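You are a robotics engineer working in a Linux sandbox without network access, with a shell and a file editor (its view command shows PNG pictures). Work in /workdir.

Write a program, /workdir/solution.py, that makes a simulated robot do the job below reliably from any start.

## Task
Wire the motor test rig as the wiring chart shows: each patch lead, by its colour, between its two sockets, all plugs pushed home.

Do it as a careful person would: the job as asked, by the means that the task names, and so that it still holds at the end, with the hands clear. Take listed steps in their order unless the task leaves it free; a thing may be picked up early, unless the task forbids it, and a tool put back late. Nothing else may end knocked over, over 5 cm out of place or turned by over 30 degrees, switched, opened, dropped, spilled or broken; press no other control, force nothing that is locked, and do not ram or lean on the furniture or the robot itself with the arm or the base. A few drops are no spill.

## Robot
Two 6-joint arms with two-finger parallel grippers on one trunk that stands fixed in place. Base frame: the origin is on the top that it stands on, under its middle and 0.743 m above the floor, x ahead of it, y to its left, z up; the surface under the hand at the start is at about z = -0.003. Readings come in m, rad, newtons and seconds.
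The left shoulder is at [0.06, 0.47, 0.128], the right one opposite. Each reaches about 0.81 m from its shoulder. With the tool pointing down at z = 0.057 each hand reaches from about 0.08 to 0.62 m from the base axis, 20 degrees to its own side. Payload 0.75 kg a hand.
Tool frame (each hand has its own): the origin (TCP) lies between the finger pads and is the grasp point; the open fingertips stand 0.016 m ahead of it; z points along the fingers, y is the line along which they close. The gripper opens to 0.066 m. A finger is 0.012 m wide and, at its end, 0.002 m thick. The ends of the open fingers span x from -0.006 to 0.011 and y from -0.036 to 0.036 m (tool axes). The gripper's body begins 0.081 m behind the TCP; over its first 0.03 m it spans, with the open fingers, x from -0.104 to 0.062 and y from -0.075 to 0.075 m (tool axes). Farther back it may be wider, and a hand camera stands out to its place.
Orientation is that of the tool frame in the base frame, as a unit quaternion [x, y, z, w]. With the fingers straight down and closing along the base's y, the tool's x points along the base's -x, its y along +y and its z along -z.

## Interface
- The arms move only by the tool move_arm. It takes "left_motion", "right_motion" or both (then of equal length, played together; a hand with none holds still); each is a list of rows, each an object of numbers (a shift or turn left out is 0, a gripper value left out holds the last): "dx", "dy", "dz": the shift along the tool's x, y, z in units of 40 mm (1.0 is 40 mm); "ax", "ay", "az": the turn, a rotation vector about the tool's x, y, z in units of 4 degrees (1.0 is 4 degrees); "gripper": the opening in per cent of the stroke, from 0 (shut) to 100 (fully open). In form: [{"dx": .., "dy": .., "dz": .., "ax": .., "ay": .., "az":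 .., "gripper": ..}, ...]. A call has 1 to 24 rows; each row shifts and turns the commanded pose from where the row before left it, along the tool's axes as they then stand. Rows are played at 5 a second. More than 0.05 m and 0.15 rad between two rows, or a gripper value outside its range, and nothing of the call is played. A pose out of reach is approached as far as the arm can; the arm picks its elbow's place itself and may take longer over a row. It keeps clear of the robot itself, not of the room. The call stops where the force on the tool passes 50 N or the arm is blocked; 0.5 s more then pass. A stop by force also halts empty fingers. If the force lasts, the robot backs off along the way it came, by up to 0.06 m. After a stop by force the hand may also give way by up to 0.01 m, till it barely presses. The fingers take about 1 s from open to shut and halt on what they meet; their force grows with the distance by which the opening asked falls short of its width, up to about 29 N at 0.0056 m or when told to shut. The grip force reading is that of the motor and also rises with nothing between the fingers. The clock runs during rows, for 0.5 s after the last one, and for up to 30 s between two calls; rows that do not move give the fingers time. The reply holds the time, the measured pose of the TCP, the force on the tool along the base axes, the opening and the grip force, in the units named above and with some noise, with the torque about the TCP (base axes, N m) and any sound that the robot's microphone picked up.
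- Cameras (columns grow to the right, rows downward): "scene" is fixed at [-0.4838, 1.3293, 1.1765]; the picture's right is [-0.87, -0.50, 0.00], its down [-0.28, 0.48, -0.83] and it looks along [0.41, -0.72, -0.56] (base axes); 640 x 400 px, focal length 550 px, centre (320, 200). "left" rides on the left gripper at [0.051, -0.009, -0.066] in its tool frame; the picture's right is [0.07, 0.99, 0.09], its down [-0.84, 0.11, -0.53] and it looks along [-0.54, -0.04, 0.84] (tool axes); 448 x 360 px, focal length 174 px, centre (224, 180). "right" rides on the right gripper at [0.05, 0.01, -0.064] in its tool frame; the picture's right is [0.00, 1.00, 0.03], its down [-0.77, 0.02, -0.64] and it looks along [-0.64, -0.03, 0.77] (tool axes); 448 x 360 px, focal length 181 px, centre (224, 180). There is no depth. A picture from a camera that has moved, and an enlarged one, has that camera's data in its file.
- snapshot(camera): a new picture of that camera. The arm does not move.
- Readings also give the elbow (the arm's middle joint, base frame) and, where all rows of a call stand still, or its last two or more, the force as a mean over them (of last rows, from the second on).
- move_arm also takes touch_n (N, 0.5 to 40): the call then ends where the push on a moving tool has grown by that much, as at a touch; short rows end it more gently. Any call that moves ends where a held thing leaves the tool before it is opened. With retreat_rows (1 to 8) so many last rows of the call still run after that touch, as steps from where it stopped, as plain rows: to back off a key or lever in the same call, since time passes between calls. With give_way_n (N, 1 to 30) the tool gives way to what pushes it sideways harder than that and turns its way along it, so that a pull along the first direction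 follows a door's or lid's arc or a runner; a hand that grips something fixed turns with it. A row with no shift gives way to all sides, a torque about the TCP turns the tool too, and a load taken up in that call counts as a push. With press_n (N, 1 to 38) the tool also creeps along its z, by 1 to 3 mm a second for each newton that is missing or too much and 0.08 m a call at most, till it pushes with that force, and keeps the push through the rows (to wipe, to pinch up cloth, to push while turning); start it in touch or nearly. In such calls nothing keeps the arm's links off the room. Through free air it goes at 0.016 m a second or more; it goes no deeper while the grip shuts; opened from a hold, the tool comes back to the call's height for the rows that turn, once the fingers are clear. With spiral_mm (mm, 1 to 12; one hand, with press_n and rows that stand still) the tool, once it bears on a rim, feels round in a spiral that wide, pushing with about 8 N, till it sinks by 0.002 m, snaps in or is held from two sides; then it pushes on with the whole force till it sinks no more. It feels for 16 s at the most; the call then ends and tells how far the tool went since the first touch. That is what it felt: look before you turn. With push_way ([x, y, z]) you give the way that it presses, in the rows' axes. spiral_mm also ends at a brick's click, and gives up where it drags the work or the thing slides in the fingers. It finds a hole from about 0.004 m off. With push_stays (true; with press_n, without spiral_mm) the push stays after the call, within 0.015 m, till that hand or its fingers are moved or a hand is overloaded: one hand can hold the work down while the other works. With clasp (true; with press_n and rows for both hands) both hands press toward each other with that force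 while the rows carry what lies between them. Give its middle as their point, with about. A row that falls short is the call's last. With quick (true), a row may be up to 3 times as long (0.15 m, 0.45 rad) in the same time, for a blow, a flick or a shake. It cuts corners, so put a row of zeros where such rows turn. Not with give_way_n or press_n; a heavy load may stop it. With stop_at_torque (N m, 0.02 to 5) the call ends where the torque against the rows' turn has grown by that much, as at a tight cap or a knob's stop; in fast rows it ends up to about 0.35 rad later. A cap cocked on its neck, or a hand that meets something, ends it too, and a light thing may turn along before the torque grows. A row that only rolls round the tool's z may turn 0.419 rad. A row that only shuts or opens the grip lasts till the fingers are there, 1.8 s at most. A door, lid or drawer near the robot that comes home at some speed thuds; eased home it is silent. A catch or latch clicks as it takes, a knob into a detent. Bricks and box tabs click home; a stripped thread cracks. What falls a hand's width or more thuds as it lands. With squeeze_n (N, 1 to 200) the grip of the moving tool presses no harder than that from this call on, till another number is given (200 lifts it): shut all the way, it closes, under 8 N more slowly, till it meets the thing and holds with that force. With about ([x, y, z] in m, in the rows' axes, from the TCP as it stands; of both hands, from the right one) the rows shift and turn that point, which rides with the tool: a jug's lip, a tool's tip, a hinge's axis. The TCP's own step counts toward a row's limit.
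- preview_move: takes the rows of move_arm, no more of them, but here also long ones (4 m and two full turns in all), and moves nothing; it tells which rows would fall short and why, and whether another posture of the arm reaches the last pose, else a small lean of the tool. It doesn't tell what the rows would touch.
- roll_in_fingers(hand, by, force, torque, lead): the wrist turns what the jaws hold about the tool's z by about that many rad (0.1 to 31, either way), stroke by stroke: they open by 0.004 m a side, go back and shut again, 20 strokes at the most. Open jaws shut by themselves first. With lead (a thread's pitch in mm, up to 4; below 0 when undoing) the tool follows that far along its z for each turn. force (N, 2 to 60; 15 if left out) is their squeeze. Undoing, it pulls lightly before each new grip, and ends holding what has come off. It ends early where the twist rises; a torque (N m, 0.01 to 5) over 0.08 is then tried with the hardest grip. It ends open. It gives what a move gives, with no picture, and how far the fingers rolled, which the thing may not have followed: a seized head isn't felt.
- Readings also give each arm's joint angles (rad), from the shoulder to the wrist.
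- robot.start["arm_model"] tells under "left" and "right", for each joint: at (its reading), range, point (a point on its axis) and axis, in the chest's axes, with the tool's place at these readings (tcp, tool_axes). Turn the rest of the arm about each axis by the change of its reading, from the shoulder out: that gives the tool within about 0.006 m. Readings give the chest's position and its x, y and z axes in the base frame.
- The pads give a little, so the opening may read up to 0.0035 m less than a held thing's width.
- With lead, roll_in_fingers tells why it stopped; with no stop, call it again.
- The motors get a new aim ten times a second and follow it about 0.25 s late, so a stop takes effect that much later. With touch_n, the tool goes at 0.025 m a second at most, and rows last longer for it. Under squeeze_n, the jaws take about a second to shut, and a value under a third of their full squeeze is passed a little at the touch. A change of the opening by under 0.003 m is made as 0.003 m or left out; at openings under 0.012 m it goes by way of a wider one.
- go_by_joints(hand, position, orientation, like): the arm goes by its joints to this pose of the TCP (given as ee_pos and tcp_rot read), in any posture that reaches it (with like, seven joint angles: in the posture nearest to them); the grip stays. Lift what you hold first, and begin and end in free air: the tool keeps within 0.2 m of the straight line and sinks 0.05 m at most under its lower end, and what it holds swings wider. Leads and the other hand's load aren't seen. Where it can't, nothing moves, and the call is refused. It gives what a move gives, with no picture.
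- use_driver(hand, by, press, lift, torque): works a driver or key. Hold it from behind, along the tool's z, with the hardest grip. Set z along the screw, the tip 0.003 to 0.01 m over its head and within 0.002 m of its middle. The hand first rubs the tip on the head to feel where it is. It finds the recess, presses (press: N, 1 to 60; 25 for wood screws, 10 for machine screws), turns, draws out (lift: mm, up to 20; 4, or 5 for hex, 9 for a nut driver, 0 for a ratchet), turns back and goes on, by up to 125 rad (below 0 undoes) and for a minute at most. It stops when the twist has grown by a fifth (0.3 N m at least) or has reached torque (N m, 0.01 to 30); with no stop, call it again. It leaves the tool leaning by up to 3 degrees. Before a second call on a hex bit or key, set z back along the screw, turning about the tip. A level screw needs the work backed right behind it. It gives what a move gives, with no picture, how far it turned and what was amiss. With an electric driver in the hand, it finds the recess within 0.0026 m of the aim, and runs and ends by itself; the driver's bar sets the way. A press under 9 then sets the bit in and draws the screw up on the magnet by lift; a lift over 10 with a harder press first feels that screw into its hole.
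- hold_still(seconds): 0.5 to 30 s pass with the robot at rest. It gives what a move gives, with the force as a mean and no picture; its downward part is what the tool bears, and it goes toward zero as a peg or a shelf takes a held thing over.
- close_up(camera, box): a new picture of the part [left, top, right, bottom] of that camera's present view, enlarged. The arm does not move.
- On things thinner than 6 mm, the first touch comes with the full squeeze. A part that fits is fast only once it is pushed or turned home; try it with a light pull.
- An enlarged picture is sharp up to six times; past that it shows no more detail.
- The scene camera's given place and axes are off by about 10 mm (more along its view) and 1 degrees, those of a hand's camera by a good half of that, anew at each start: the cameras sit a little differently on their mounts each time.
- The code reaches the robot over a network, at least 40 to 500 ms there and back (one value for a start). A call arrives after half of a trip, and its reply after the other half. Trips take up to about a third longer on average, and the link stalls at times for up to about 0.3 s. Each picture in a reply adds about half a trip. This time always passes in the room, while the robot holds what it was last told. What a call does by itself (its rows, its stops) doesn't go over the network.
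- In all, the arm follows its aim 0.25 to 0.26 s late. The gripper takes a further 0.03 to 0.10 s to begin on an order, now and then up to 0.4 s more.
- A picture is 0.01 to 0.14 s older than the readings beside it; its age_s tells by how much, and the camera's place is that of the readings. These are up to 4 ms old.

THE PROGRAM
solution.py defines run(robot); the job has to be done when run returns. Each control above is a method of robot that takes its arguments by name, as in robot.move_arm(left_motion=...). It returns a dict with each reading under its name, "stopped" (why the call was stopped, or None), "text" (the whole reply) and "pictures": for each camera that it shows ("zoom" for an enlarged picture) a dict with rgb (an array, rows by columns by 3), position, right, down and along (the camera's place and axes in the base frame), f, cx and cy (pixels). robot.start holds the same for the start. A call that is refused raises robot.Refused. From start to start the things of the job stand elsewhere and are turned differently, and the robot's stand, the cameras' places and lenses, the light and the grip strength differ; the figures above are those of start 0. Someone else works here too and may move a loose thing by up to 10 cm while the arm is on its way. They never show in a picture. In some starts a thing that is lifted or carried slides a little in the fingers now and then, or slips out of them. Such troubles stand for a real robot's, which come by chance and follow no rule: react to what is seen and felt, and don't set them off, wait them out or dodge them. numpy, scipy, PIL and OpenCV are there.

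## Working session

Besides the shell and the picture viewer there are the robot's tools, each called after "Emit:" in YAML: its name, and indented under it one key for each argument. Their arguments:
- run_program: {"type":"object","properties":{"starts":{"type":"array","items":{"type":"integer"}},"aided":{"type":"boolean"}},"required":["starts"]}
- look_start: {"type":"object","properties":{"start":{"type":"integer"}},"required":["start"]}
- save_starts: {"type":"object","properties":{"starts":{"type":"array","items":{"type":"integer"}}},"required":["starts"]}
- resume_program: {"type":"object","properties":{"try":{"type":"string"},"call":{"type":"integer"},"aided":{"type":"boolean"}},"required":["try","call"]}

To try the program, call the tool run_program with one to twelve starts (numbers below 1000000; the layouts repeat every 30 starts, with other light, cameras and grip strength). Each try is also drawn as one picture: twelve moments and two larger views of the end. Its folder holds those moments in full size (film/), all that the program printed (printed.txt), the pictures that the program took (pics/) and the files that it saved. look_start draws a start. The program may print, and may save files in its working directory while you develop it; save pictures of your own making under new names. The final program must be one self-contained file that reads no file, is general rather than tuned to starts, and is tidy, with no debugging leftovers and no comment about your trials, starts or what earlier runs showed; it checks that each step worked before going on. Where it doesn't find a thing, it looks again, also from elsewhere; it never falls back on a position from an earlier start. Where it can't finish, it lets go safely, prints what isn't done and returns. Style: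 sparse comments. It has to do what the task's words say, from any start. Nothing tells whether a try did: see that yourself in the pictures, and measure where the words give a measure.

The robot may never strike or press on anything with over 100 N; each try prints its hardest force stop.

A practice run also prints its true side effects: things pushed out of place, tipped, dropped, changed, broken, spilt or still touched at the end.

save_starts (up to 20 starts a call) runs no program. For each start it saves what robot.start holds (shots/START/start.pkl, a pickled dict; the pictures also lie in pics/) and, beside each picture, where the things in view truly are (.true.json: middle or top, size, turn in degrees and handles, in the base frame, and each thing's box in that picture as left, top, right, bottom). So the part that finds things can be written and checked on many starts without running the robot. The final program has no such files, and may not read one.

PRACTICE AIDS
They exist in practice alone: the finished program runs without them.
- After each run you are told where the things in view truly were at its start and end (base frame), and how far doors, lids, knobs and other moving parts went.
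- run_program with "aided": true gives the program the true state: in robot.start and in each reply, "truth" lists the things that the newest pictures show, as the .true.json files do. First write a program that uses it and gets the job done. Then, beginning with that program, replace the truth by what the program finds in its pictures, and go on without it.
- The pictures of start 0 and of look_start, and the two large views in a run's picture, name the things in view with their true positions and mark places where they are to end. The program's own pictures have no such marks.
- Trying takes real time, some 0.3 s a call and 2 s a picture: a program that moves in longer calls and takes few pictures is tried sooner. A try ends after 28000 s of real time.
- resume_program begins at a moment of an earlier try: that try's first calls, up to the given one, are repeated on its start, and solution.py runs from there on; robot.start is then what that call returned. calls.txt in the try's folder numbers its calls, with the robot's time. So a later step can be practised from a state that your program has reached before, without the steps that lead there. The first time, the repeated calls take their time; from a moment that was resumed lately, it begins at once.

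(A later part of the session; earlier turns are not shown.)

```bash
cd /workdir && ls && wc -l src/*.py && cat src/g_job.py
```

```text
build.sh
dev.py
e1.py
e2.py
e3.py
e4.py
e5.py
e6.py
e7.py
e8.py
e9.py
ed.py
exp
fake.py
last.sh
log.sh
mkres.py
mont.py
old
pics
pics.sh
plot.py
py
runs
shots
solution.py
src
start0
sum.sh
t1.py
t10.py
t11.py
t12.py
t13.py
t14.py
t15.py
t16.py
t17.py
t18.py
t19.py
t2.py
t20.py
t3.py
t4.py
t5.py
t6.py
t7.py
t8.py
t9.py
tmp
  143 src/a_base.py
  152 src/b_panel.py
  281 src/c_arm.py
  223 src/d_plug.py
  214 src/e_room.py
  257 src/f_job.py
  563 src/g_job.py
 1833 total


# One hand takes a plug across, near its face; the other takes it over from behind and plugs it in.
FRONT_GRIP, REAR_GRIP, NECK_GRIP, REAR_ANGLE = -0.004, -0.0135, -0.035, rad(18)
PLUGGING_REACH = 0.6
FINGERTIPS = np.array([0.0035, 0, 0.016])
# Spots on the rig's sides at which it can be pushed, and the way of each push.
INWARD = level(np.repeat(np.arange(4), 2) * np.pi / 2)
SIDES = (times([0.6, -0.6] * 4, np.cross(UP, INWARD)) - INWARD) * (0.1, 0.14, 0) - 0.02 * UP
PUSH, FIRM_PUSH = np.array([[5, 10, 14, 17, 20, 23, 26, 28, 28], [10, 16, 22, 26, 29, 32, 34, 35, 35]])


def droop(plug, far_end, R):
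    """The way that a lead hangs from its plug, in the axes of a hand that holds the plug from behind."""
    return apply(back(R @ rot_y(REAR_ANGLE)), 0.6 * unit(far_end - plug.at(-TAIL)) - UP)


class Job(Bench):
    def __init__(self, robot):
        super().__init__(robot)
        # Sockets whose plug was heard to snap in, was seen flush with the panel, and counts as home.
        self.snapped, self.flush, self.home, self.mended = set(), set(), set(), [0] * len(SOCKETS)

    def plugger(self, k, giver=None):
        """The arm that is to fill socket k; not `giver`, if that can be."""
        able = [arm for arm in self.arms if arm is not giver and norm(flat(self.socket(k) - arm.shoulder)) < PLUGGING_REACH]
        return min(able or self.arms, key=lambda arm: norm(self.socket(k) - arm.shoulder))

    def pickers(self, k):
        return [arm for arm in self.arms if self.plugger(k, arm) is not arm]

    def free_spot(self, k, wanted, lifted=None):
        """A clear place on the table, a lead's length from socket k, for the plug that is to go into socket `wanted`."""
        spots = self.rng.uniform((0.03, -0.35, self.rig.table), (0.45, 0.28, self.rig.table), (4000, 3))
        span, reach = norm(spots - self.socket(k)), np.min([norm(flat(spots - arm.shoulder)) for arm in self.pickers(wanted)], 0)
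        excess = [(span - 0.19) / 0.05, (0.19 - span) / 0.12, (reach - 0.5) / 0.035, (0.16 - norm(spots)) / 0.05, np.abs(spots[:, 1]) / 0.35,
                  (0.11 - self.rig.beside(spots)) / 0.04]
        excess += [(0.38 - norm(flat(spots - arm.shoulder))) / 0.02 for arm in self.arms]
        excess += [(0.07 - rod_distance(spots, plug.at(PIN), plug.at(-0.08))) / 0.04 for plug in self.loose if plug.colour != lifted]
        return spots[(np.maximum(excess, 0) ** 2).sum(0).argmin()]

    def crowding(self, plug, along):
        """What it costs that a finger would come down on another plug, or has met something there before."""
        tips = plug.at(along) + times((-1, 1), unit(np.cross(UP, plug.way))) * (plug.width(along) / 2 + 0.004)
        gaps = [rod_distance(tips, other.face, other.at(-BARREL)).min() - BARREL_R * other.scale
                for other in self.loose if other.score > PLAIN and norm(other.at(MIDDLE) - plug.at(MIDDLE)) > 0.009]
        return 20 * (sum(ramp(gap, 0.0015, -0.0015) for gap in gaps) + sum(norm(plug.at(along) - X) < 0.007 for X in self.cramped))

    def plan_pick(self, arm, plug, along, slants):
        """Cost and kind of the best grasp at one place of a loose plug."""
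        room, n = self.room, 1500
        side, tilt, slant = self.rng.choice((-1, 1), n), self.rng.normal(0, 0.4, n), rad(self.rng.uniform(*slants, n))
        across = times(side, apply(rot(times(tilt, plug.way)), unit(np.cross(UP, plug.way))))
        opening, raised = plug.width(along) + 0.005, max(-plug.way[2], 0)
        depth = np.minimum(0.005 + max((PIN - along) * raised - 0.0045, 0) - opening / 2 * np.abs(across[:, 2]), 0.005)
        p, R = plug.grasp(across, -side * slant, along, depth)
        q = arm.joints(p + 0.003 * UP, R)
        leeway = np.min([arm.leeway(q), arm.leeway(arm.joints(p + 0.05 * UP, R)), arm.leeway(arm.joints(p - 0.035 * R[..., 2], R))], 0)
        spare = room.clearance(arm, q, opening, alone=True)
        cost = (2 * (1 - raised) * np.abs(tilt) + np.abs(slant - rad(100)) + 0.1 * np.abs(q[:, 5]) + 3 * np.maximum(0.2 - leeway, 0) - 0.15 * side
                + 0.3 * room.snags(arm, q)[1].sum(-1) + 500 * np.maximum(0.002 - spare, 0)
                + 60 * raised * np.maximum(0.008 - spare, 0) + barred(np.min([leeway, depth, spare + 0.001], 0)))
        k = cost.argmin()
        return cost[k], (across[k], -side[k] * slant[k], along, depth[k])

    def choose(self, plugs, k):
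        """The arm, plug and grasp to pick with, and whether the plug can go on to socket k from that grasp."""
        options = []
        for handy, arms, alongs, slants in ((True, self.pickers(k), [FRONT_GRIP], (72, 125)), (False, self.arms, (-0.022, -0.006, 0.01), (35, 135))):
            for plug, along, arm in product(plugs, alongs, arms):
                cost, grasp = self.plan_pick(arm, plug, along, slants)
                cost += 10 * (not handy) + self.crowding(plug, along) - 2 * plug.score + self.rng.uniform(0, 0.3)
                options.append((cost, arm, plug, grasp, handy))
            cost, *best = min(options, key=lambda option: option[0])
            if cost < (9 if handy else np.inf):
                return best
        raise Trouble("the plug lies where it can't be grasped")

    def take_hold(self, arm, plug, along):
        arm.grip(0, squeeze_n=200)
        widths = plug.width(along + np.array([-0.002, 0.004]))
        if not widths.min() - 0.003 < arm.width < widths.max() + 0.0005:
            raise Trouble(f"the {arm.side} hand missed the plug")
        held = plug.seen_from(arm.p, arm.R)
        arm.held = Plug(plug.colour, held.face * (1, 0, 1), held.way * (1, 0, 1), plug.scale)

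    def let_go(self, arm, rise=0.0):
        arm.held, arm.outlet, arm.far_end, arm.tied = None, 0, None, False
        arm.grip(0.024)
        if rise:
            arm.withdraw(rise * UP)
        arm.withdraw(-0.045 * arm.R[:, 2])

    def approach(self, arm, plug, grasp):
        """Takes the open hand close to the plug, corrects the plug's pose from there, and tells whether the grasp still suits it."""
        p, R = plug.grasp(*grasp)
        self.room.park(self.room.other(arm))
        self.room.travel(arm, arm.joints(p - times(np.array([0.07, 0.05, 0.03]), R[:, 2]), R), np.arange(3), 0.03)
        arm.line(p - 0.03 * R[:, 2], R)
        seen = fit_loose(arm.look(plug.surroundings(0.022)), plug)
        floor = self.rig.p[2] if seen.at(PIN)[2] > self.rig.p[2] - 0.003 else self.rig.table
        sunk = floor + BARREL_R * plug.scale - 0.0005 - seen.at(MIDDLE)[2]
        if seen.score < SEEN or sunk > 0.004:
            self.duds.append(plug.at(MIDDLE))
            raise Trouble("the plug isn't where it was")
        plug.face, plug.way = seen.face + UP * max(sunk, 0), seen.way
        p1, R1 = plug.grasp(*grasp)
        q = arm.joints(p1 + 0.003 * UP, R1)
        return (norm(p1 - p) < 0.012 and norm(rotvec(R.T @ R1)) < 0.25 and arm.leeway(q) > -0.05
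                and self.room.clearance(arm, q, plug.width(grasp[2]) + 0.005) > -0.003)

    def pick(self, plugs, k):
        for _ in range(4):
            arm, plug, grasp, handy = self.choose(plugs, k)
            if self.approach(arm, plug, grasp):
                break
            arm.withdraw(-0.04 * arm.R[:, 2])
        else:
            raise Trouble("the plug isn't seen clearly")
        p, R = plug.grasp(*grasp)
        arm.line(p - 0.014 * R[:, 2], R, opening=plug.width(grasp[2]) + 0.006)
        arm.settle(p - 0.014 * R[:, 2], R, within=0.0012, height=0.002, tries=6)
        arm.line(p + 0.001 * UP, R, step=0.004)
        if arm.p[2] > p[2] + 0.0055:
            self.cramped.append(plug.at(grasp[2]))
            arm.withdraw(-0.02 * R[:, 2])
            raise Trouble("something is in the fingers' way")
        arm.settle(p, R, within=0.0012, tries=5)
        self.take_hold(arm, plug, grasp[2])
        arm.withdraw(0.05 * UP)
        return arm, handy

    def trail(self, arm, k, wanted):
        """Lifts the lead till it hangs free, and lays its other plug down in a clear place, with its tail toward socket k."""
        rig, colour = self.rig, arm.held.colour
        spot, length = self.free_spot(k, wanted, colour), (LEAD + TAIL + PIN) * rig.scale
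        high = UP * (rig.p[2] + length + 0.07)
        self.room.carry(arm, flat(0.8 * arm.p + 0.2 * spot) + high)
        self.room.carry(arm, flat(spot) + high)
        self.loose = [plug for plug in self.loose if plug.colour != colour]
        self.expect(colour, spot)
        self.room.carry(arm, spot + UP * (length - 0.02))
        self.room.carry(arm, spot + UP * (length - 0.12) + 0.04 * unit(flat(self.socket(k) - spot)))
        arm.far_end = spot

    def lay_down(self, arm, spot):
        n = 3000
        turn, lean, roll = self.rng.uniform((-np.pi, 0, -np.pi), (np.pi, 0.7, np.pi), (n, 3)).T
        R = tool_axes(turn, lean) @ rot_z(roll)
        plug, shift = arm.held.moved(0, R), flat(self.rng.normal(0, 0.02, (n, 3)))
        lowest = np.min([plug.at(PIN)[:, 2] - PIN_R, plug.at(-TAIL)[:, 2] - BARREL_R, plug.face[:, 2] - BARREL_R], 0)
        q = arm.joints(spot + shift - flat(plug.face) + times(0.004 - lowest, UP), R)
        cost = 10 * norm(shift) + np.abs(plug.way[:, 2]) + np.abs(R[:, 2, 1]) + 0.1 * norm(q - arm.q) + barred(arm.leeway(q))
        best = np.argsort(cost)[:400]
        q, cost = q[best], cost[best] + 0.5 * self.room.snags(arm, q[best])[1].sum(-1)
        self.room.travel(arm, q, cost + barred(self.room.freedom(arm, q, 0.024).min(0)))
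        self.expect(plug.colour, spot + flat(arm.plug.at(MIDDLE) - spot))
        self.let_go(arm)

    def plan_pass(self, giver, taker, near):
        """Postures of both arms in which the taker reaches the plug from behind, past its lead; with their cost."""
        room, far_end, n = self.room, giver.far_end, 30000
        place = near + self.rng.uniform((-0.12, -0.14, -0.05), (0.12, 0.14, 0.08), (n, 3))
        turn, lean, roll = self.rng.uniform((-1.3, 0.2, -np.pi), (1.3, 1.4, np.pi), (n, 3)).T
        R = tool_axes(heading(place - giver.shoulder) + turn, lean) @ rot_z(roll)
        p = place - apply(R, giver.held.face)
        p2, R2 = giver.held.moved(p, R).grasp(self.rng.normal(size=(n, 3)), REAR_ANGLE, self.rear_grip(giver), 0)
        k = np.flatnonzero((giver.leeway(inverse(giver.shoulder, p, R)) > 0.03) & (taker.leeway(inverse(taker.shoulder, p2, R2)) > 0.03))[:2500]
        plug, p2, R2 = giver.held.moved(p[k], R[k]), p2[k], R2[k]
        q, q2 = giver.joints(p[k], R[k]), taker.joints(p2, R2)
        gap = arm_gap(*[(centres[:, radii > 0.01], radii[radii > 0.01])
                        for centres, radii in (arm_balls(giver, q, 0.024), arm_balls(taker, q2, 0.026))])
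        leeway = np.min([giver.leeway(q), taker.leeway(q2), taker.leeway(taker.joints(p2 - 0.06 * R2[..., 2], R2))], 0)
        spare = np.min([room.clearance(giver, q, 0.024, True), room.clearance(taker, q2, 0.026, True), room.distance(plug.at(PIN)) - 0.01], 0)
        slack = TETHER * plug.scale - norm(plug.at(-TAIL) - far_end)
        hang = np.abs(droop(plug, far_end, R2))
        sight = unit(p2 + apply(R2, taker.mount[0] - 0.03 * UP) - plug.at(MIDDLE))
        cost = (2 * norm(place[k] - near) + np.maximum(-dot(sight, R[k, :, 2]), 0.3)
                - 20 * np.minimum(gap, 0.015) - 2 * np.minimum(leeway, 0.2) - 10 * np.minimum(spare, 0.03)
                + hang[:, 1] - 0.5 * np.minimum(hang[:, 0], 0.6) - 8 * np.minimum(slack, 0.02)
                + 0.4 * (room.snags(giver, q)[1] + room.snags(taker, q2)[1]).sum(-1) + 0.4 * room.arches(plug.at(-TAIL))
                + 0.05 * (np.abs(q) + np.abs(q2))[:, [3, 5]].sum(1) + barred(np.min([gap, leeway, spare], 0)))
        return q, R2[..., 1], cost + barred(slack * giver.tied)

    def rear_grip(self, giver):
        """Where along the plug the taker's fingertips stay clear of the giver's."""
        edges = np.array([[-0.002, 0, 0.016], [0.0085, 0, 0.016], [-0.006, 0, 0.005], [0.011, 0, 0.005]])
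        along = min(((edges - giver.held.face) @ giver.held.way).min() / giver.held.scale - 0.002, REAR_GRIP)
        if along < -0.021:
            raise Trouble("too little of the plug is free for the other hand")
        return along

    def meet(self, giver, taker, near):
        """Lines the taker's open fingers up behind the plug, and gives the pose in which they grasp it."""
        self.measure(giver, [giver.look(giver.plug.surroundings())])
        postures, across, cost = self.plan_pass(giver, taker, near)
        across = across[self.room.travel(giver, postures, cost)]
        view = giver.look(giver.plug.surroundings())
        self.measure(giver, [view])
        p, R = giver.plug.grasp(across, REAR_ANGLE, REAR_GRIP, 0)
        self.room.travel(taker, taker.joints(p - times(np.array([0.06, 0.045, 0.08, 0.035]), R[:, 2]), R), np.arange(4), 0.034)
        for _ in range(3):
            behind = p - 0.03 * R[:, 2]
            taker.line(behind, R, step=0.012)
            self.measure(giver, [taker.look(giver.plug.surroundings(0.016)), view], 0.002)
            p, R = giver.plug.grasp(across, REAR_ANGLE, self.rear_grip(giver), 0)
            if self.room.clearance(taker, taker.joints(p - 0.01 * R[:, 2], R), 0.026) < -0.015:
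                raise Trouble("the hands are in each other's way")
            if norm(p - 0.03 * R[:, 2] - behind) < 0.009:
                return p, R
        raise Trouble("the plug to be taken over isn't seen clearly")

    def hand_over(self, giver, taker, k):
        near = (self.socket(k) + giver.far_end) * (0.5, 0.25, 0) + UP * (self.rig.p[2] + 0.11)
        for last in (False, False, True):
            try:
                p, R = self.meet(giver, taker, near)
                taker.line(p - 0.003 * R[:, 2], R, step=0.008, opening=0.026)
                taker.settle(p, R, tries=8)
                self.take_hold(taker, giver.plug, REAR_GRIP)
                break
            except Trouble:
                if last or giver.width < 0.008:
                    raise
                self.retire(taker)
        taker.far_end, taker.tied = giver.far_end, giver.tied
        taker.outlet = np.sign(droop(taker.plug, taker.far_end, taker.R)[0])
        self.let_go(giver)
        self.measure(taker, [arm.look(taker.plug.surroundings()) for arm in (taker, giver)])

    def come_over(self, arm, held, face, opening=None):
        """Takes the hand to above where `held` would stand upright with its face at `face`, and gives that pose."""
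        R = rot_z(np.linspace(-np.pi, np.pi, 72)) @ swing(held.way, -UP)
        p = face - apply(R, held.face)
< truncated lines 294-322 >
...self.socket_views([arm, other], k)
                self.measure(arm, views)
                return views
            except Trouble:
                if turn is None or arm.width < 0.008:
                    raise
                self.watch(other, k, turn)

    def dip(self, arm, R, k, tip):
        """Lowers the pin gently at `tip`, and tells whether it sank into socket k."""
        inward = 0.0006 * unit(flat(arm.shoulder - tip))
        arm.line(arm.p + inward + UP * (tip[2] - 0.005 - arm.plug.at(PIN)[2]), step=0.002)
        if arm.plug.at(PIN)[2] < tip[2] - 0.002:
            return True
        self.rock(arm, R, k, [4], tip)
        return arm.plug.at(PIN)[2] < tip[2] - 0.004

    def sweep(self, arm, p, R, way, length):
        """Draws the plug from over a cable, then shoves that along `way` with the pin, which at p is on the socket."""
        for sense, far, lift in ((-way, 0.03, 0.003), (way, length, 0.001)):
            steps = times(np.arange(0, far, 0.002), level(heading(sense) + np.linspace(-0.8, 0.8, 5))[:, None])
            spare = self.room.freedom(arm, arm.joints(p + steps.reshape(-1, 3) + 0.006 * UP, R), arm.width).min(0)
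            steps = steps[np.minimum.accumulate(spare.reshape(5, -1), 1) > min(spare[0], 0.004) - 0.001]
            arm.settle(p + lift * UP, R, arm.held.at(PIN), 0.002, 0.0007, 4)
            arm.line(p + lift * UP + steps[(steps @ sense).argmax()], R, step=0.004)
            arm.line(p + 0.003 * UP, R, step=0.006)

    def enter(self, arm, k, wary):
        """Sets the pin of the held plug into the mouth of socket k, with no cable left under the plug."""
        R, sweeps = self.hover(arm, k), 0
        self.snapped.discard(k)
        self.flush.discard(k)
        for look in range(12):
            views = self.sight_plug(arm, k)
            if abs(np.arctan2(arm.held.way[0], arm.held.way[2]) - REAR_ANGLE) > rad(20):
                raise Trouble("the plug has turned in the fingers")
            R, tip = swing(R @ arm.held.way, -UP) @ R, arm.held.at(PIN)
            p, strays = self.socket(k) - R @ tip, flat(self.strays(views, arm.plug, k))
            if sweeps < 4 and (norm(strays) < 0.008).sum() > 12:
                way = np.cross(UP, np.linalg.eigh(np.cov(strays.T))[1][:, 2])
                self.sweep(arm, p, R, way * np.copysign(1, way @ strays.mean(0)), 0.03 + 0.004 * sweeps)
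                sweeps += 1
                continue
            if wary and look == 0:
                for way in level(self.rng.uniform(0, 2) + np.array([0, 2.1, 4.2])):
                    self.sweep(arm, p, R, way, 0.03)
            p = p + 0.0003 * max(look - sweeps - 2, 0) * level(2.4 * look)
            arm.settle(p + 0.0025 * UP, R, tip, 0.0007 if look else 0.0015, 0.0015)
            if look:
                if self.dip(arm, R, k, p + R @ tip):
                    return R
                arm.line(p + 0.005 * UP, R, step=0.004)
        raise Trouble("the pin didn't find its socket")

    def rock(self, arm, R, k, forces, mouth):
        """Works the held plug into socket k, or out of it, by growing forces; tells whether it was heard to go."""
        X, tip, heard = self.socket(k), arm.held.at(PIN), []
        out, t = unit(flat(X - arm.shoulder)), np.arange(1, 9) * np.pi / 4
        sound = "snap" if forces[0] > 0 else "pop"
        for j, force in enumerate(forces):
            rocked = rot((0.012 + 0.002 * j) * (times(np.sin(t), out) + times(np.sin(2 * t), np.cross(UP, out)))) @ R
            q = arm.joints(flat(mouth) + UP * arm.plug.at(PIN) - rocked @ tip + times(0.0015 * np.sin(3 * t), out), rocked)
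            arm.play(arm.ahead(q, np.sign(force) * np.eye(6)[1]) - force * arm.levers(tip)[2] / STIFFNESS)
            heard.append(sound in arm.reply["text"])
            height = arm.plug.face[2] - X[2]
            if (any(heard[:-1]) or height < -0.003) if force > 0 else (heard[-1] or height > 0.014):
                break
        arm.play([arm.ahead(arm.joints(flat(mouth) + UP * arm.plug.at(PIN) - R @ tip, R), 0)])
        return any(heard) or sound in arm.reply["text"]

    def push_home(self, arm, R, k, forces):
        other = self.room.other(arm)
        self.room.filled.add(k)
        if self.rock(arm, R, k, forces, arm.plug.at(PIN)):
            self.snapped.add(k)
        self.let_go(arm, 0.02)
        if k in self.snapped and self.is_home(self.upright(self.socket_views([arm, other], k), k)):
            self.flush.add(k)
            self.home.add(k)
        self.room.park(arm)
        self.check_rig(other, k)

    def plug_in(self, k, mate):
        """One attempt at bringing a plug into socket k; `mate` is the socket of the lead's other end."""
        colour, anchor = self.wiring[k], self.socket(mate) + UP * TAIL if mate in self.room.filled else None
        giver, handy = self.pick(self.find(colour, anchor), k)
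        giver.far_end, giver.tied = anchor, anchor is not None
        if not giver.tied:
            self.trail(giver, k, mate if handy else k)
        if not handy:
            return self.lay_down(giver, self.free_spot(mate if giver.tied else k, k))
        taker = self.room.other(giver)
        self.hand_over(giver, taker, k)
        R = self.enter(taker, k, False)
        if taker.tied:
            self.loose = [plug for plug in self.loose if plug.colour != colour]
        self.push_home(taker, R, k, PUSH)

    def regrip(self, k, height, along):
        """Takes hold of the plug that stands in socket k with its face at that height."""
        arm = self.plugger(k, self.right if SOCKETS[k, 1] > 0 else self.left)
        plug = Plug(self.wiring[k], flat(self.socket(k)) + UP * height, -UP, self.rig.scale)
        self.room.park(self.room.other(arm))
        held = plug.seen_from(*plug.grasp((0, 1, 0), REAR_ANGLE, along, 0))
        p, R = self.come_over(arm, held, plug.face, 0.024)
        arm.line(p + 0.003 * UP, R, step=0.01)
        arm.settle(p, R)
        try:
            self.take_hold(arm, plug, along)
        finally:
            if arm.width < 0.0015:
                self.room.filled.discard(k)
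        return arm, R

    def reseat(self, k, height):
        """Takes a plug that stands proud by its neck, and pushes on its shoulder."""
        arm, R = self.regrip(k, height, NECK_GRIP)
        self.watch(self.room.other(arm), k)
        self.push_home(arm, R, k, FIRM_PUSH)

    def hold_down(self, arm, k):
        """Presses the rig down with the shut fingers, at a place from which a pull at socket k doesn't tip it."""
        rig, room, n = self.rig, self.room, 15000
        spots = self.rng.uniform((-0.088, -0.128, 0), (0.088, 0.128, 0), (n, 3))
        turn, lean, roll = self.rng.uniform((-1, 0.2, -np.pi), (1, 0.9, np.pi), (n, 3)).T
        R = tool_axes(heading(rig.world(spots) - arm.shoulder) + turn, lean) @ rot_z(roll)
        p = rig.world(spots) - apply(R, FINGERTIPS)
        q, before = arm.joints(p + 0.006 * UP, R), arm.joints(p - 0.05 * R[..., 2], R)
        tipping = box_distance(3 * spots - 2 * SOCKETS[k], (0.08, 0.12, 1))
        cost = (10 * np.maximum(tipping, 0) + 0.5 * lean + 0.3 * room.snags(arm, q)[1].sum(-1)
                + barred(np.minimum(arm.leeway(q), arm.leeway(before)) - 0.08) + barred(room.clearance(arm, q, 0) - 0.001))
        j = room.travel(arm, before, cost, 0)
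        arm.line(p[j], R[j], step=0.006)
        arm.play(arm.ahead(arm.q, np.eye(6)[1]) - times((7, 14, 21, 28), arm.levers(FINGERTIPS)[2] / STIFFNESS))

    def unplug(self, k, height):
        arm, R = self.regrip(k, height, REAR_GRIP)
        other, seated = self.room.other(arm), arm.p
        self.home.discard(k)
        with suppress(Trouble):
            self.hold_down(other, k)
        popped = self.rock(arm, R, k, -PUSH, arm.plug.at(PIN))
        if popped or arm.p[2] > seated[2] + 0.01:
            arm.line(seated + 0.03 * UP, R, step=0.01)
            popped |= "pop" in arm.reply["text"]
        other.withdraw(-0.06 * other.R[:, 2])
        with suppress(Trouble):
            self.watch(other, k)
            self.sight_plug(arm, k)
            popped |= arm.plug.at(PIN)[2] > self.rig.p[2]
        if not popped:
            arm.line(seated, R, step=0.004)
            raise Trouble("the plug didn't come out")
        self.room.filled.discard(k)
        return arm

    def replug(self, k, mate, height):
        """Pulls a plug out, turns it round in case it stood on its own lead, sweeps other leads away, and puts it in anew."""
        arm = self.unplug(k, height)
        if mate in self.room.filled:
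            arm.far_end, arm.tied = self.socket(mate) + UP * TAIL, True
            arm.outlet = np.sign(arm.R[:, 0] @ (self.socket(k) - self.socket(mate)))
        self.push_home(arm, self.enter(arm, k, True), k, PUSH)

    def fetch_end(self, k, mate):
        """Takes the plug out of socket k for a while, to lay the lead's loose end in a better place."""
        arm = self.unplug(k, self.rig.p[2])
        self.room.park(self.room.other(arm))
        self.trail(arm, k, mate)
        self.push_home(arm, self.enter(arm, k, False), k, PUSH)

    def inspect(self, k):
        plug = self.standing(k, k in self.home)
        self.home.discard(k)
        if self.is_home(plug):
            self.flush.add(k)
        # Only a plain gap counts against a plug that was seen flush, or has snapped in anew and has been pushed again.
        proven = k in self.flush or (k in self.snapped and self.mended[k] >= 3)
        gap = plug is not None and plug.score > PLAIN and plug.face[2] > self.rig.p[2] + PROUD + 0.0004
        if proven and not gap and (plug is not None or self.mended[k] % 2):
            self.home.add(k)
        return plug

    def mend(self, k, mate):
        plug = self.inspect(k)
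        if k not in self.home:
            self.mended[k] += 1
            height = plug.face[2] if plug else self.rig.p[2] + 0.002
            if self.mended[k] % 2:
                self.reseat(k, height)
            else:
                self.replug(k, mate, height)

    def put_away(self, arm, k, mate):
        if arm.width < 0.0015:
            self.expect(arm.held.colour, flat(arm.p) + UP * self.rig.table)
        elif all(norm(flat(arm.plug.face - self.socket(j))) > 0.008 for j in self.room.filled):
            arm.withdraw(0.03 * UP)
            self.lay_down(arm, self.free_spot(mate if mate in self.room.filled else k, k))

    def retire(self, arm):
        """Opens the hand where it is, and takes it out of the way."""
        with suppress(Trouble):
            if arm.width < 0.04:
                self.let_go(arm)
        try:
            self.room.park(arm)
        except Trouble:
            arm.withdraw(0.06 * UP)
            self.room.park(arm)

    def clear_hands(self, k=None, mate=None):
        for arm in sorted(self.arms, key=lambda arm: arm.held is not None):
            with suppress(Trouble):
                if arm.held and k is not None:
                    self.put_away(arm, k, mate)
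            with suppress(Trouble):
                self.retire(arm)

    def shove(self, spot, way, length):
        """Pushes a spot on the rig's side along with the shut fingers, by a slowly growing force."""
        arm, room, n = self.nearest(spot)[0], self.room, 6000
        turn, lean, roll = self.rng.uniform((-1.2, 0.2, -np.pi), (1.2, 0.9, np.pi), (n, 3)).T
        R = tool_axes(heading(way) + turn, lean) @ rot_z(roll)
        p = spot - apply(R, FINGERTIPS)
        before, q, after = [arm.joints(p + shift * way, R) for shift in (-0.03, -0.01, length)]
        cost = (np.abs(R[..., 1] @ way) - 2 * R[..., 2] @ way + 0.5 * room.snags(arm, q)[1].sum(-1)
                + barred(np.minimum(arm.leeway(before), arm.leeway(after)) - 0.08) + barred(room.clearance(arm, q, 0)))
        j, force, moved = room.travel(arm, before, cost, 0), 0.0, 0.0
        while force < 30 and moved < length - 0.006:
            arm.play([arm.ahead(arm.joints(p[j] + moved * way, R[j]), 0) + force * way @ arm.levers(FINGERTIPS) / STIFFNESS])
            gain = max((arm.p - p[j]) @ way - moved, 0)
            force, moved = force + 1.5 * (gain < 0.004), moved + gain
        arm.line(arm.p - 0.02 * way, R[j], step=0.005)

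    def put_rig_back(self):
        """Pushes the rig to where it stood, if a lead has dragged it far from there."""
        rig, (p, yaw) = self.rig, self.rig.stood
        for slack in (1, *[0.7] * 6):
            if norm(rig.p - p) < 0.04 * slack and abs(rig.yaw - yaw) < 0.4 * slack:
                return
            spots, ways = rig.world(SIDES), INWARD @ rig.R.T
            lengths = dot(p + rig.scale * SIDES @ rot_z(yaw).T - spots, ways)
            j = np.argmax(lengths * self.rng.uniform(0.6, 1, len(lengths)))
            with suppress(Trouble):
                self.shove(spots[j], ways[j], min(lengths[j], 0.05))
            self.regroup()

    def regroup(self, k=None, mate=None):
        self.clear_hands(k, mate)
        with suppress(Trouble):
            self.follow_rig(self.nearest(self.rig.p)[0])

    def order(self):
        """Pairs of sockets; leads along a row come first, then the others from the outside in; a socket near the rig's edge comes first."""
        leads = sorted(self.room.leads, key=lambda lead: (np.ptp(SOCKETS[lead, 0]) > 0, -abs(SOCKETS[lead, 1].sum())))
        inland = np.minimum(SOCKETS[:, 0] + 0.1, 0.14 - np.abs(SOCKETS[:, 1]))
        leads = [sorted(lead, key=lambda k: inland[k] + 0.01 * norm(self.socket(k))) for lead in leads]
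        return [pair for a, b in leads for pair in ((a, b), (b, a))]

    def connect(self, k, mate):
        failed, self.duds, self.cramped = 0, [], []
        for _ in range(9):
            if k in self.home:
                return
            try:
                if k in self.room.filled:
                    self.mend(k, mate)
                elif failed >= 4 and mate in self.home:
                    failed = 0
                    self.fetch_end(mate, k)
                else:
                    failed += 1
                    self.plug_in(k, mate)
            except Trouble as trouble:
                print(f"{self.wiring[k]} lead: {trouble}")
                self.regroup(k, mate)

    def wire(self):
        for _ in range(3):
            for k, mate in self.order():
                self.connect(k, mate)
            self.regroup()
            self.put_rig_back()
            for k in sorted(self.room.filled, key=lambda k: SOCKETS[k, 1]):
                with suppress(Trouble):
                    self.inspect(k)
            if len(self.home) == len(SOCKETS):
                return


def run(robot):
    job = Job(robot)
    try:
        job.prepare()
        job.wire()
    except Trouble as trouble:
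        print(f"Stopped: {trouble}")
    job.clear_hands()
    unfinished = [colour for colour in COLOURS if sum(job.wiring[k] == colour for k in job.home) < 2]
    print(f"Not done: the {', '.join(unfinished)} lead." if unfinished else "All leads are plugged in as the chart shows.")
```

```bash
cd /workdir && sed -n 205,250p src/g_job.py && cat src/f_job.py
```

```text
            self.measure(giver, [taker.look(giver.plug.surroundings(0.016)), view], 0.002)
            p, R = giver.plug.grasp(across, REAR_ANGLE, self.rear_grip(giver), 0)
            if self.room.clearance(taker, taker.joints(p - 0.01 * R[:, 2], R), 0.026) < -0.015:
                raise Trouble("the hands are in each other's way")
            if norm(p - 0.03 * R[:, 2] - behind) < 0.009:
                return p, R
        raise Trouble("the plug to be taken over isn't seen clearly")

    def hand_over(self, giver, taker, k):
        near = (self.socket(k) + giver.far_end) * (0.5, 0.25, 0) + UP * (self.rig.p[2] + 0.11)
        for last in (False, False, True):
            try:
                p, R = self.meet(giver, taker, near)
                taker.line(p - 0.003 * R[:, 2], R, step=0.008, opening=0.026)
                taker.settle(p, R, tries=8)
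                self.take_hold(taker, giver.plug, REAR_GRIP)
                break
            except Trouble:
                if last or giver.width < 0.008:
                    raise
                self.retire(taker)
        taker.far_end, taker.tied = giver.far_end, giver.tied
        taker.outlet = np.sign(droop(taker.plug, taker.far_end, taker.R)[0])
        self.let_go(giver)
        self.measure(taker, [arm.look(taker.plug.surroundings()) for arm in (taker, giver)])

    def come_over(self, arm, held, face, opening=None):
        """Takes the hand to above where `held` would stand upright with its face at `face`, and gives that pose."""
        R = rot_z(np.linspace(-np.pi, np.pi, 72)) @ swing(held.way, -UP)
        p = face - apply(R, held.face)
        q = arm.joints(p, R)
        # The lead is to leave the fingers on the side where it lies, or it would pass under the plug.
        lead = unit(unit(flat(arm.far_end - face)) - 0.9 * arm.tied * self.rig.R[:, 0]) if arm.outlet else UP
        cost = (0.15 * np.abs(q[:, 5]) - np.minimum(arm.leeway(q), 0.4) + barred(arm.leeway(arm.joints(p + 0.04 * UP, R)) + 0.1)
                - 100 * np.minimum(self.room.clearance(arm, q, 0.022, alone=True), 0.001) - 0.7 * np.minimum(arm.outlet * R[..., 0] @ lead, 0.5))
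        lifts = np.array([[0.08], [0.06], [0.04]])
        above = np.vstack([arm.joints(p + lift * UP, R) for lift in lifts])
        cost = (cost - 5 * lifts).ravel() + barred(self.room.freedom(arm, above, 0.022).min(0))
        k = self.room.travel(arm, above, cost, opening) % len(p)
        return p[k], R[k]

    def hover(self, arm, k):
        """Holds the plug just over socket k, with the other hand's camera on it; gives the hand's axes."""
        other = self.room.other(arm)
        self.room.park(other)
        p, R = self.come_over(arm, arm.held, self.socket(k))


# Camera places round the rig from which an arm is calibrated: ahead, toward its own side, up, and the hand's roll.
STATIONS = ((-0.02, 0.06, 0.24, 0.8), (-0.14, 0.05, 0.19, 2.0), (-0.15, 0.16, 0.2, 0.9), (-0.07, 0.2, 0.15, 0.0),
            (0.02, 0.17, 0.22, -0.7), (-0.03, 0.14, 0.24, -2.0), (-0.12, 0.08, 0.17, -1.0), (-0.06, 0.09, 0.14, 0.2))
# How far over the panel the face of a plug that is home may seem to be.
PROUD = 0.0013


class Bench:
    """Finds out where things are."""

    def __init__(self, robot):
        self.arms = self.left, self.right = [Arm(robot, "left"), Arm(robot, "right")]
        self.left.pair = self.right.pair = self.arms
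        self.rig = Rig()
        self.room = Room(self.arms, self.rig)
        self.rng = self.room.rng
        # Each socket's colour, the loose plugs, and places where a plug wasn't after all or a finger met something.
        self.wiring, self.loose, self.duds, self.cramped = [], [], [], []

    def nearest(self, X):
        return sorted(self.arms, key=lambda arm: norm(X - arm.shoulder))

    def socket(self, k):
        return self.rig.world(SOCKETS[k])

    def find_rig(self):
        rig, room = self.rig, self.room
        for arm in (self.right, self.left):
            for x, y in ((0.32, -0.06), (0.39, -0.06), (0.25, -0.06), (0.32, 0.08), (0.32, -0.2), (0.46, 0.0)):
                guess = np.array([x, y, 0.04])
                view = room.view(arm, patch(guess, (0.11, 0.24, 0)))
                px = find_sockets(view, guess)
                if px is None:
                    continue
                R, p, _ = solve_pose(view, SOCKETS, px, np.eye(3), guess)
                view = room.view(arm, p + patch(0, (0.105, 0.145, 0)) @ R.T)
                px = find_sockets(view, p)
                if px is None:
                    continue
                R, p, _ = solve_pose(view, SOCKETS, px, np.eye(3), p)
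                quarters = [arm.look(p + patch(mid, (0.05, 0.07, 0)) @ R.T) for mid in patch(0, (0.048, 0.068, 0))[::2]]
                rig.panel, rig.yaw = Panel([view] + quarters, R, p), heading(R[:, 0])
                rig.p = view.at_height(view.project(p), guess[2])
                rig.scale = norm(rig.p - view.p) / norm(p - view.p)
                return arm
            room.park(arm)
        raise Trouble("the rig wasn't found")

    def calibrate(self, first):
        rig, room, sightings = self.rig, self.room, []
        for _ in range(3):
            for arm in (first, room.other(first)):
                for ahead, aside, up, roll in STATIONS:
                    shift = self.rng.normal(0, 0.04, (300, 3))
                    q = arm.joints(*arm.facing(rig.p + (ahead, aside * arm.out, up) + shift, rig.p, roll * arm.out))
                    cost = norm(shift) + barred(arm.leeway(q) - 0.05) + barred(room.clearance(arm, q, STROKE) - 0.015)
                    with suppress(Trouble):
                        room.travel(arm, q, cost)
                        sightings += filter(None, [rig.sight(arm.look(), 0.06)])
                room.park(arm)
            if all(sum(s.view.arm is arm for s in sightings) >= 6 for arm in self.arms):
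                if calibrate(self.arms, sightings, rig) < 0.001:
                    return
        raise Trouble("the arms couldn't be calibrated on the rig")

    def find_chart(self):
        rig, room = self.rig, self.room
        for arm in (self.right, self.left):
            for x, y in ((0.24, 0.06), (0.24, 0.14), (0.24, -0.03), (0.33, 0.06), (0.18, 0.06)):
                guess, axes = rig.world((x, y, 0.06)), rig.R @ CHART_LEAN
                view = room.view(arm, guess + patch(0, (0.1, 0.2, 0)) @ axes.T, axes[:, 2])
                found = read_chart(view, guess, axes)
                if found:
                    self.wiring, px = found
                    room.leads = [[k for k in range(len(SOCKETS)) if self.wiring[k] == colour] for colour in COLOURS]
                    R, p, _ = solve_pose(view, SOCKETS, px, axes, guess)
                    size = (rig.table - view.p[2]) / (p - 0.134 * R[:, 0] - view.p)[2]
                    room.chart = view.p + size * (p - view.p), R, size
                    return
            room.park(arm)
        raise Trouble("the chart couldn't be read")

    def prepare(self):
        for arm in self.arms:
            arm.renew_aim()
            self.room.park(arm)
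        self.calibrate(self.find_rig())
        self.rig.stood = self.rig.p, self.rig.yaw
        self.find_chart()
        self.take_stock()

    def plugs_in(self, view, colour, centre):
        """The plugs of one colour that a picture shows lying on the table or on the rig."""
        rig, found = self.rig, []
        for floor in (rig.table, rig.p[2]):
            guesses = barrels(view, colour, flat(centre) + UP * (floor + BARREL_R * rig.scale), rig.scale)
            guesses = [guess for guess in guesses if floor == rig.table or rig.beside(guess.at(MIDDLE)) < 0.008]
            gaps = [self.room.distance(np.linspace(guess.at(MIDDLE), view.p, 40)) for guess in guesses]
            guesses = [guess for guess, gap in zip(guesses, gaps) if gap.min() > 0 and coloured(view, guess) > 0.6]
            found += filter(None, [fit_lying(view, guess) for guess in guesses[:8]])
        for plug in found:
            plug.score -= 0.06 * sum(norm(plug.at(MIDDLE) - dud) < 0.02 for dud in self.duds)
        found = sorted((plug for plug in found if plug.score > SEEN), key=lambda plug: -plug.score)
        return [a for k, a in enumerate(found) if all(norm(a.at(MIDDLE) - b.at(MIDDLE)) > 0.011 for b in found[:k])]

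    def survey(self, spot, colours):
        arm, other = self.nearest(spot)
        self.room.park(other)
        view = self.room.view(arm, patch(spot, (0.105, 0.105, 0)))
        found = [plug for colour in colours for plug in self.plugs_in(view, colour, spot)]
        self.loose = found + [plug for plug in self.loose if plug.colour not in colours or (
            norm(plug.at(MIDDLE) - spot) > 0.07 and all(norm(plug.face - new.face) > 0.01 for new in found))]
        return found

    def expect(self, colour, spot):
        self.loose.insert(0, Plug(colour, spot + UP * (BARREL_R + MIDDLE), -UP, self.rig.scale, 1.0))

    def search_spots(self):
        spots = np.array([[x, y, self.rig.table] for y in (-0.24, 0.19, 0.05, -0.1, -0.37, 0.3) for x in (0.44, 0.29, 0.14)])
        spots += flat(self.rng.normal(0, 0.012, 3))
        on_rig = self.rig.beside(spots) < -0.01
        return np.vstack([spots[~on_rig], flat(spots[on_rig]) + UP * self.rig.p])

    def take_stock(self):
        for spot in self.search_spots():
            if any(sum(plug.colour == colour and plug.score > PLAIN for plug in self.loose) < 2 for colour in COLOURS):
                with suppress(Trouble):
                    self.survey(spot, COLOURS)

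    def find(self, colour, anchor):
        """Loose plugs of a colour: where they were last seen, else anywhere that they can be."""
        hints = [plug.at(MIDDLE) for plug in sorted(self.loose, key=lambda plug: -plug.score) if plug.colour == colour][:3]
        spots, found = self.search_spots(), []
        unwired = [self.wiring[a] for a, b in self.room.leads if not {a, b} <= self.room.filled]
        if anchor is not None:
            spots = spots[norm(flat(spots - anchor)) < LEAD + 0.1]
        for j, spot in enumerate(hints + sorted(spots, key=lambda spot: norm(spot - hints[0]) if hints else 0)):
            with suppress(Trouble):
                found += [plug for plug in self.survey(spot, unwired) if plug.colour == colour]
            if found and (j >= 2 or best_fit(found).score > PLAIN):
                return found
        self.duds = []
        raise Trouble(f"no loose {colour} plug was found")

    def measure(self, arm, views, play=0.0007):
        """Finds how the plug sits in the fingers; `play` is how far it may seem to lie off their middle."""
        pivots = np.array([arm.R[:, 1], np.cross(arm.R[:, 1], arm.plug.way)])
        plug = fit_plug(views, arm.plug, *[(times((slide, play, slide), arm.R.T), times((pivot, 0.025), pivots))
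                                           for slide, pivot in ((0.002, 0.1), (0.005, 0.35))])
        as_before = max(norm(plug.at(t) - arm.plug.at(t)) for t in (PIN, -BARREL)) < 0.003
        if plug.score < SEEN - (0.15 if as_before else 0.04):
            raise Trouble(f"the plug isn't seen in the {arm.side} hand")
        arm.held = plug.seen_from(arm.p, arm.R)

    def offset(self, view, k):
        """The shift of a picture's camera that makes it show socket k just where the rig is known to have it."""
        sighting = self.rig.sight(view, 0.012) or self.rig.sight(view.arm.look(), 0.012)
        return self.socket(k) - self.rig.shown(sighting, SOCKETS[k]) if sighting else np.full(3, np.inf)

    def watch(self, arm, k, turn=0.0):
        """Takes an arm's camera to where it sees socket k from the side."""
        X = self.socket(k)
        self.room.face(arm, patch(X + 0.02 * UP, 0.04), level(heading(arm.shoulder - X) + turn) + 0.7 * UP, 0.25)

    def socket_views(self, arms, k):
        views = [arm.look(patch(self.socket(k) + 0.02 * UP, (0.04, 0.04, 0.03))) for arm in arms]
        shifts = [self.offset(view, k) for view in views]
        least = min(shifts, key=norm)
        if norm(least) > 0.005:
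            raise Trouble("the rig isn't seen where it was")
        for view, shift in zip(views, shifts):
            view.p = view.p + (shift if norm(shift - least) < 0.004 else least)
        return views

    def note_rig(self, sighting):
        """Takes the rig's place from a sighting, if that shows it to have moved; tells whether the sighting is credible."""
        if not sighting:
            return False
        rig, axes = self.rig, sighting.view.R @ sighting.axes
        place = rig.shown(sighting, sighting.mid)
        if abs(place[2] - rig.p[2]) > 0.006 or axes[2, 2] < 0.995:
            return False
        if norm(flat(place - rig.world(sighting.mid))) > 0.0015 or abs(heading(axes[:, 0]) - rig.yaw) > 0.015:
            rig.yaw = heading(axes[:, 0])
            rig.p = rig.p + flat(place - rig.world(sighting.mid))
        return True

    def follow_rig(self, arm):
        for way in (UP, *UP + 0.6 * level(heading(arm.shoulder - self.rig.p) + np.array([0.8, -0.8]))):
            view = self.room.view(arm, patch(self.rig.p, (0.13, 0.18, 0)), way)
            for reach, turns in ((0.02, [0]), (0.11, np.linspace(-0.6, 0.6, 7))):
                sightings = [s for s in (self.rig.sight(view, reach, turn) for turn in turns) if s and s.count >= 12]
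                if self.note_rig(max(sightings, key=lambda s: s.count, default=None)):
                    return
        raise Trouble("the rig isn't seen")

    def check_rig(self, arm, k):
        """Tells whether the arm's camera shows socket k in its place; if not, a free hand looks for the rig."""
        in_place = norm(self.offset(arm.look(patch(self.socket(k), (0.07, 0.07, 0))), k)) < 0.003
        if not in_place:
            self.follow_rig(self.room.other(arm) if arm.held else arm)
        return in_place

    def strays(self, views, plug, k):
        """Where both pictures show a cable between socket k and the plug over it, counted from the socket."""
        rig, X, shown = self.rig, self.socket(k), []
        cells = np.moveaxis(np.mgrid[-13:14, -13:14, 1:1000 * (plug.face - X)[2] + 2], 0, -1) / 1000
        blank = cv2.erode(np.uint8(grey(rig.panel.rgb) > 0.7 * np.median(rig.panel.rgb)), np.ones((5, 5)))
        for view in views:
            px, zoom = view.project(X + cells), view.f / norm(plug.face - view.p)
            to_barrel, to_pin = [rod_distance(px, *view.project([plug.face, plug.at(t)])) / zoom for t in (-TAIL, PIN)]
            like = {colour: likeness(sample(view.rgb, px), colour) * (to_pin > 0.003) for colour in COLOURS}
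            like[plug.colour] *= to_barrel > 0.009
            like["black"] *= 0.7 * sample(blank, rig.panel.sheet.cell(rig.local(view.at_height(px, X[2])))[..., ::-1])
            shown.append([like[colour] > 0.4 for colour in COLOURS if colour != "white"])
        return cells[np.all(shown, 0).any(0) & (norm(flat(cells)) < 0.013)]

    def ring_shown(self, view, k):
        """How high a band of the black ring of socket k a picture shows under its plug."""
        X = self.socket(k)
        spokes = times(np.arange(0, 0.012, 0.0001), level(heading(view.p - X) + np.linspace(-0.45, 0.45, 9))[:, None])
        barrel, foot, panel = np.split(sample(view.rgb, view.project(X + spokes)).astype(float), (25, 90), 1)
        inner, outer, foot = np.median(barrel.max(-1), 1), np.median(panel.max(-1), 1), foot.max(-1)
        in_sight = (likeness(barrel, self.wiring[k]).mean(1) > 0.3) & (np.ptp(panel, axis=-1).mean(1) < 0.25 * outer)
        bright = np.where(np.arange(foot.shape[1]) < foot.argmin(1)[:, None], inner[:, None], outer[:, None])
        widths = 0.0001 * ramp(foot / (bright + 1), 0.75, 0.35).sum(1)
        return np.median(widths * in_sight) * (view.p - X)[2] / norm(flat(view.p - X))

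    def upright(self, views, k):
        guess = Plug(self.wiring[k], self.socket(k) + 0.002 * UP, -UP, self.rig.scale)
        plug = fit_plug(views, guess, (np.diag([0.0002, 0.0002, 0.003]), np.eye(3)[:2] * 0.01), outline=OUTLINE[OUTLINE[:, 0] < 0])
        # The edge of the socket's ring draws the fit down where it shows under the plug, or can't be told from it.
        if plug.colour == "black" or self.ring_shown(views[-1], k) > 0.0018:
            plug.face = plug.face + 0.0007 * UP
        return plug if plug.score > SEEN else None

    def is_home(self, plug):
        return plug is not None and plug.face[2] < self.rig.p[2] + PROUD

    def standing(self, k, trusted):
        """The plug in socket k as it is best seen from three sides, or None; one look may do for a trusted plug."""
        arm, other = self.nearest(self.socket(k))
        self.room.park(other)
        if not trusted:
            self.follow_rig(arm)
        found = []
        for turn in (0.5, 0, 1.0):
            with suppress(Trouble):
                self.watch(arm, k, turn * arm.out)
                found.append(self.upright(self.socket_views([arm], k), k))
            if trusted and len(found) == 1 and self.is_home(found[0]):
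                break
        if not found:
            raise Trouble("the socket isn't seen")
        return best_fit(list(filter(None, found)))
```

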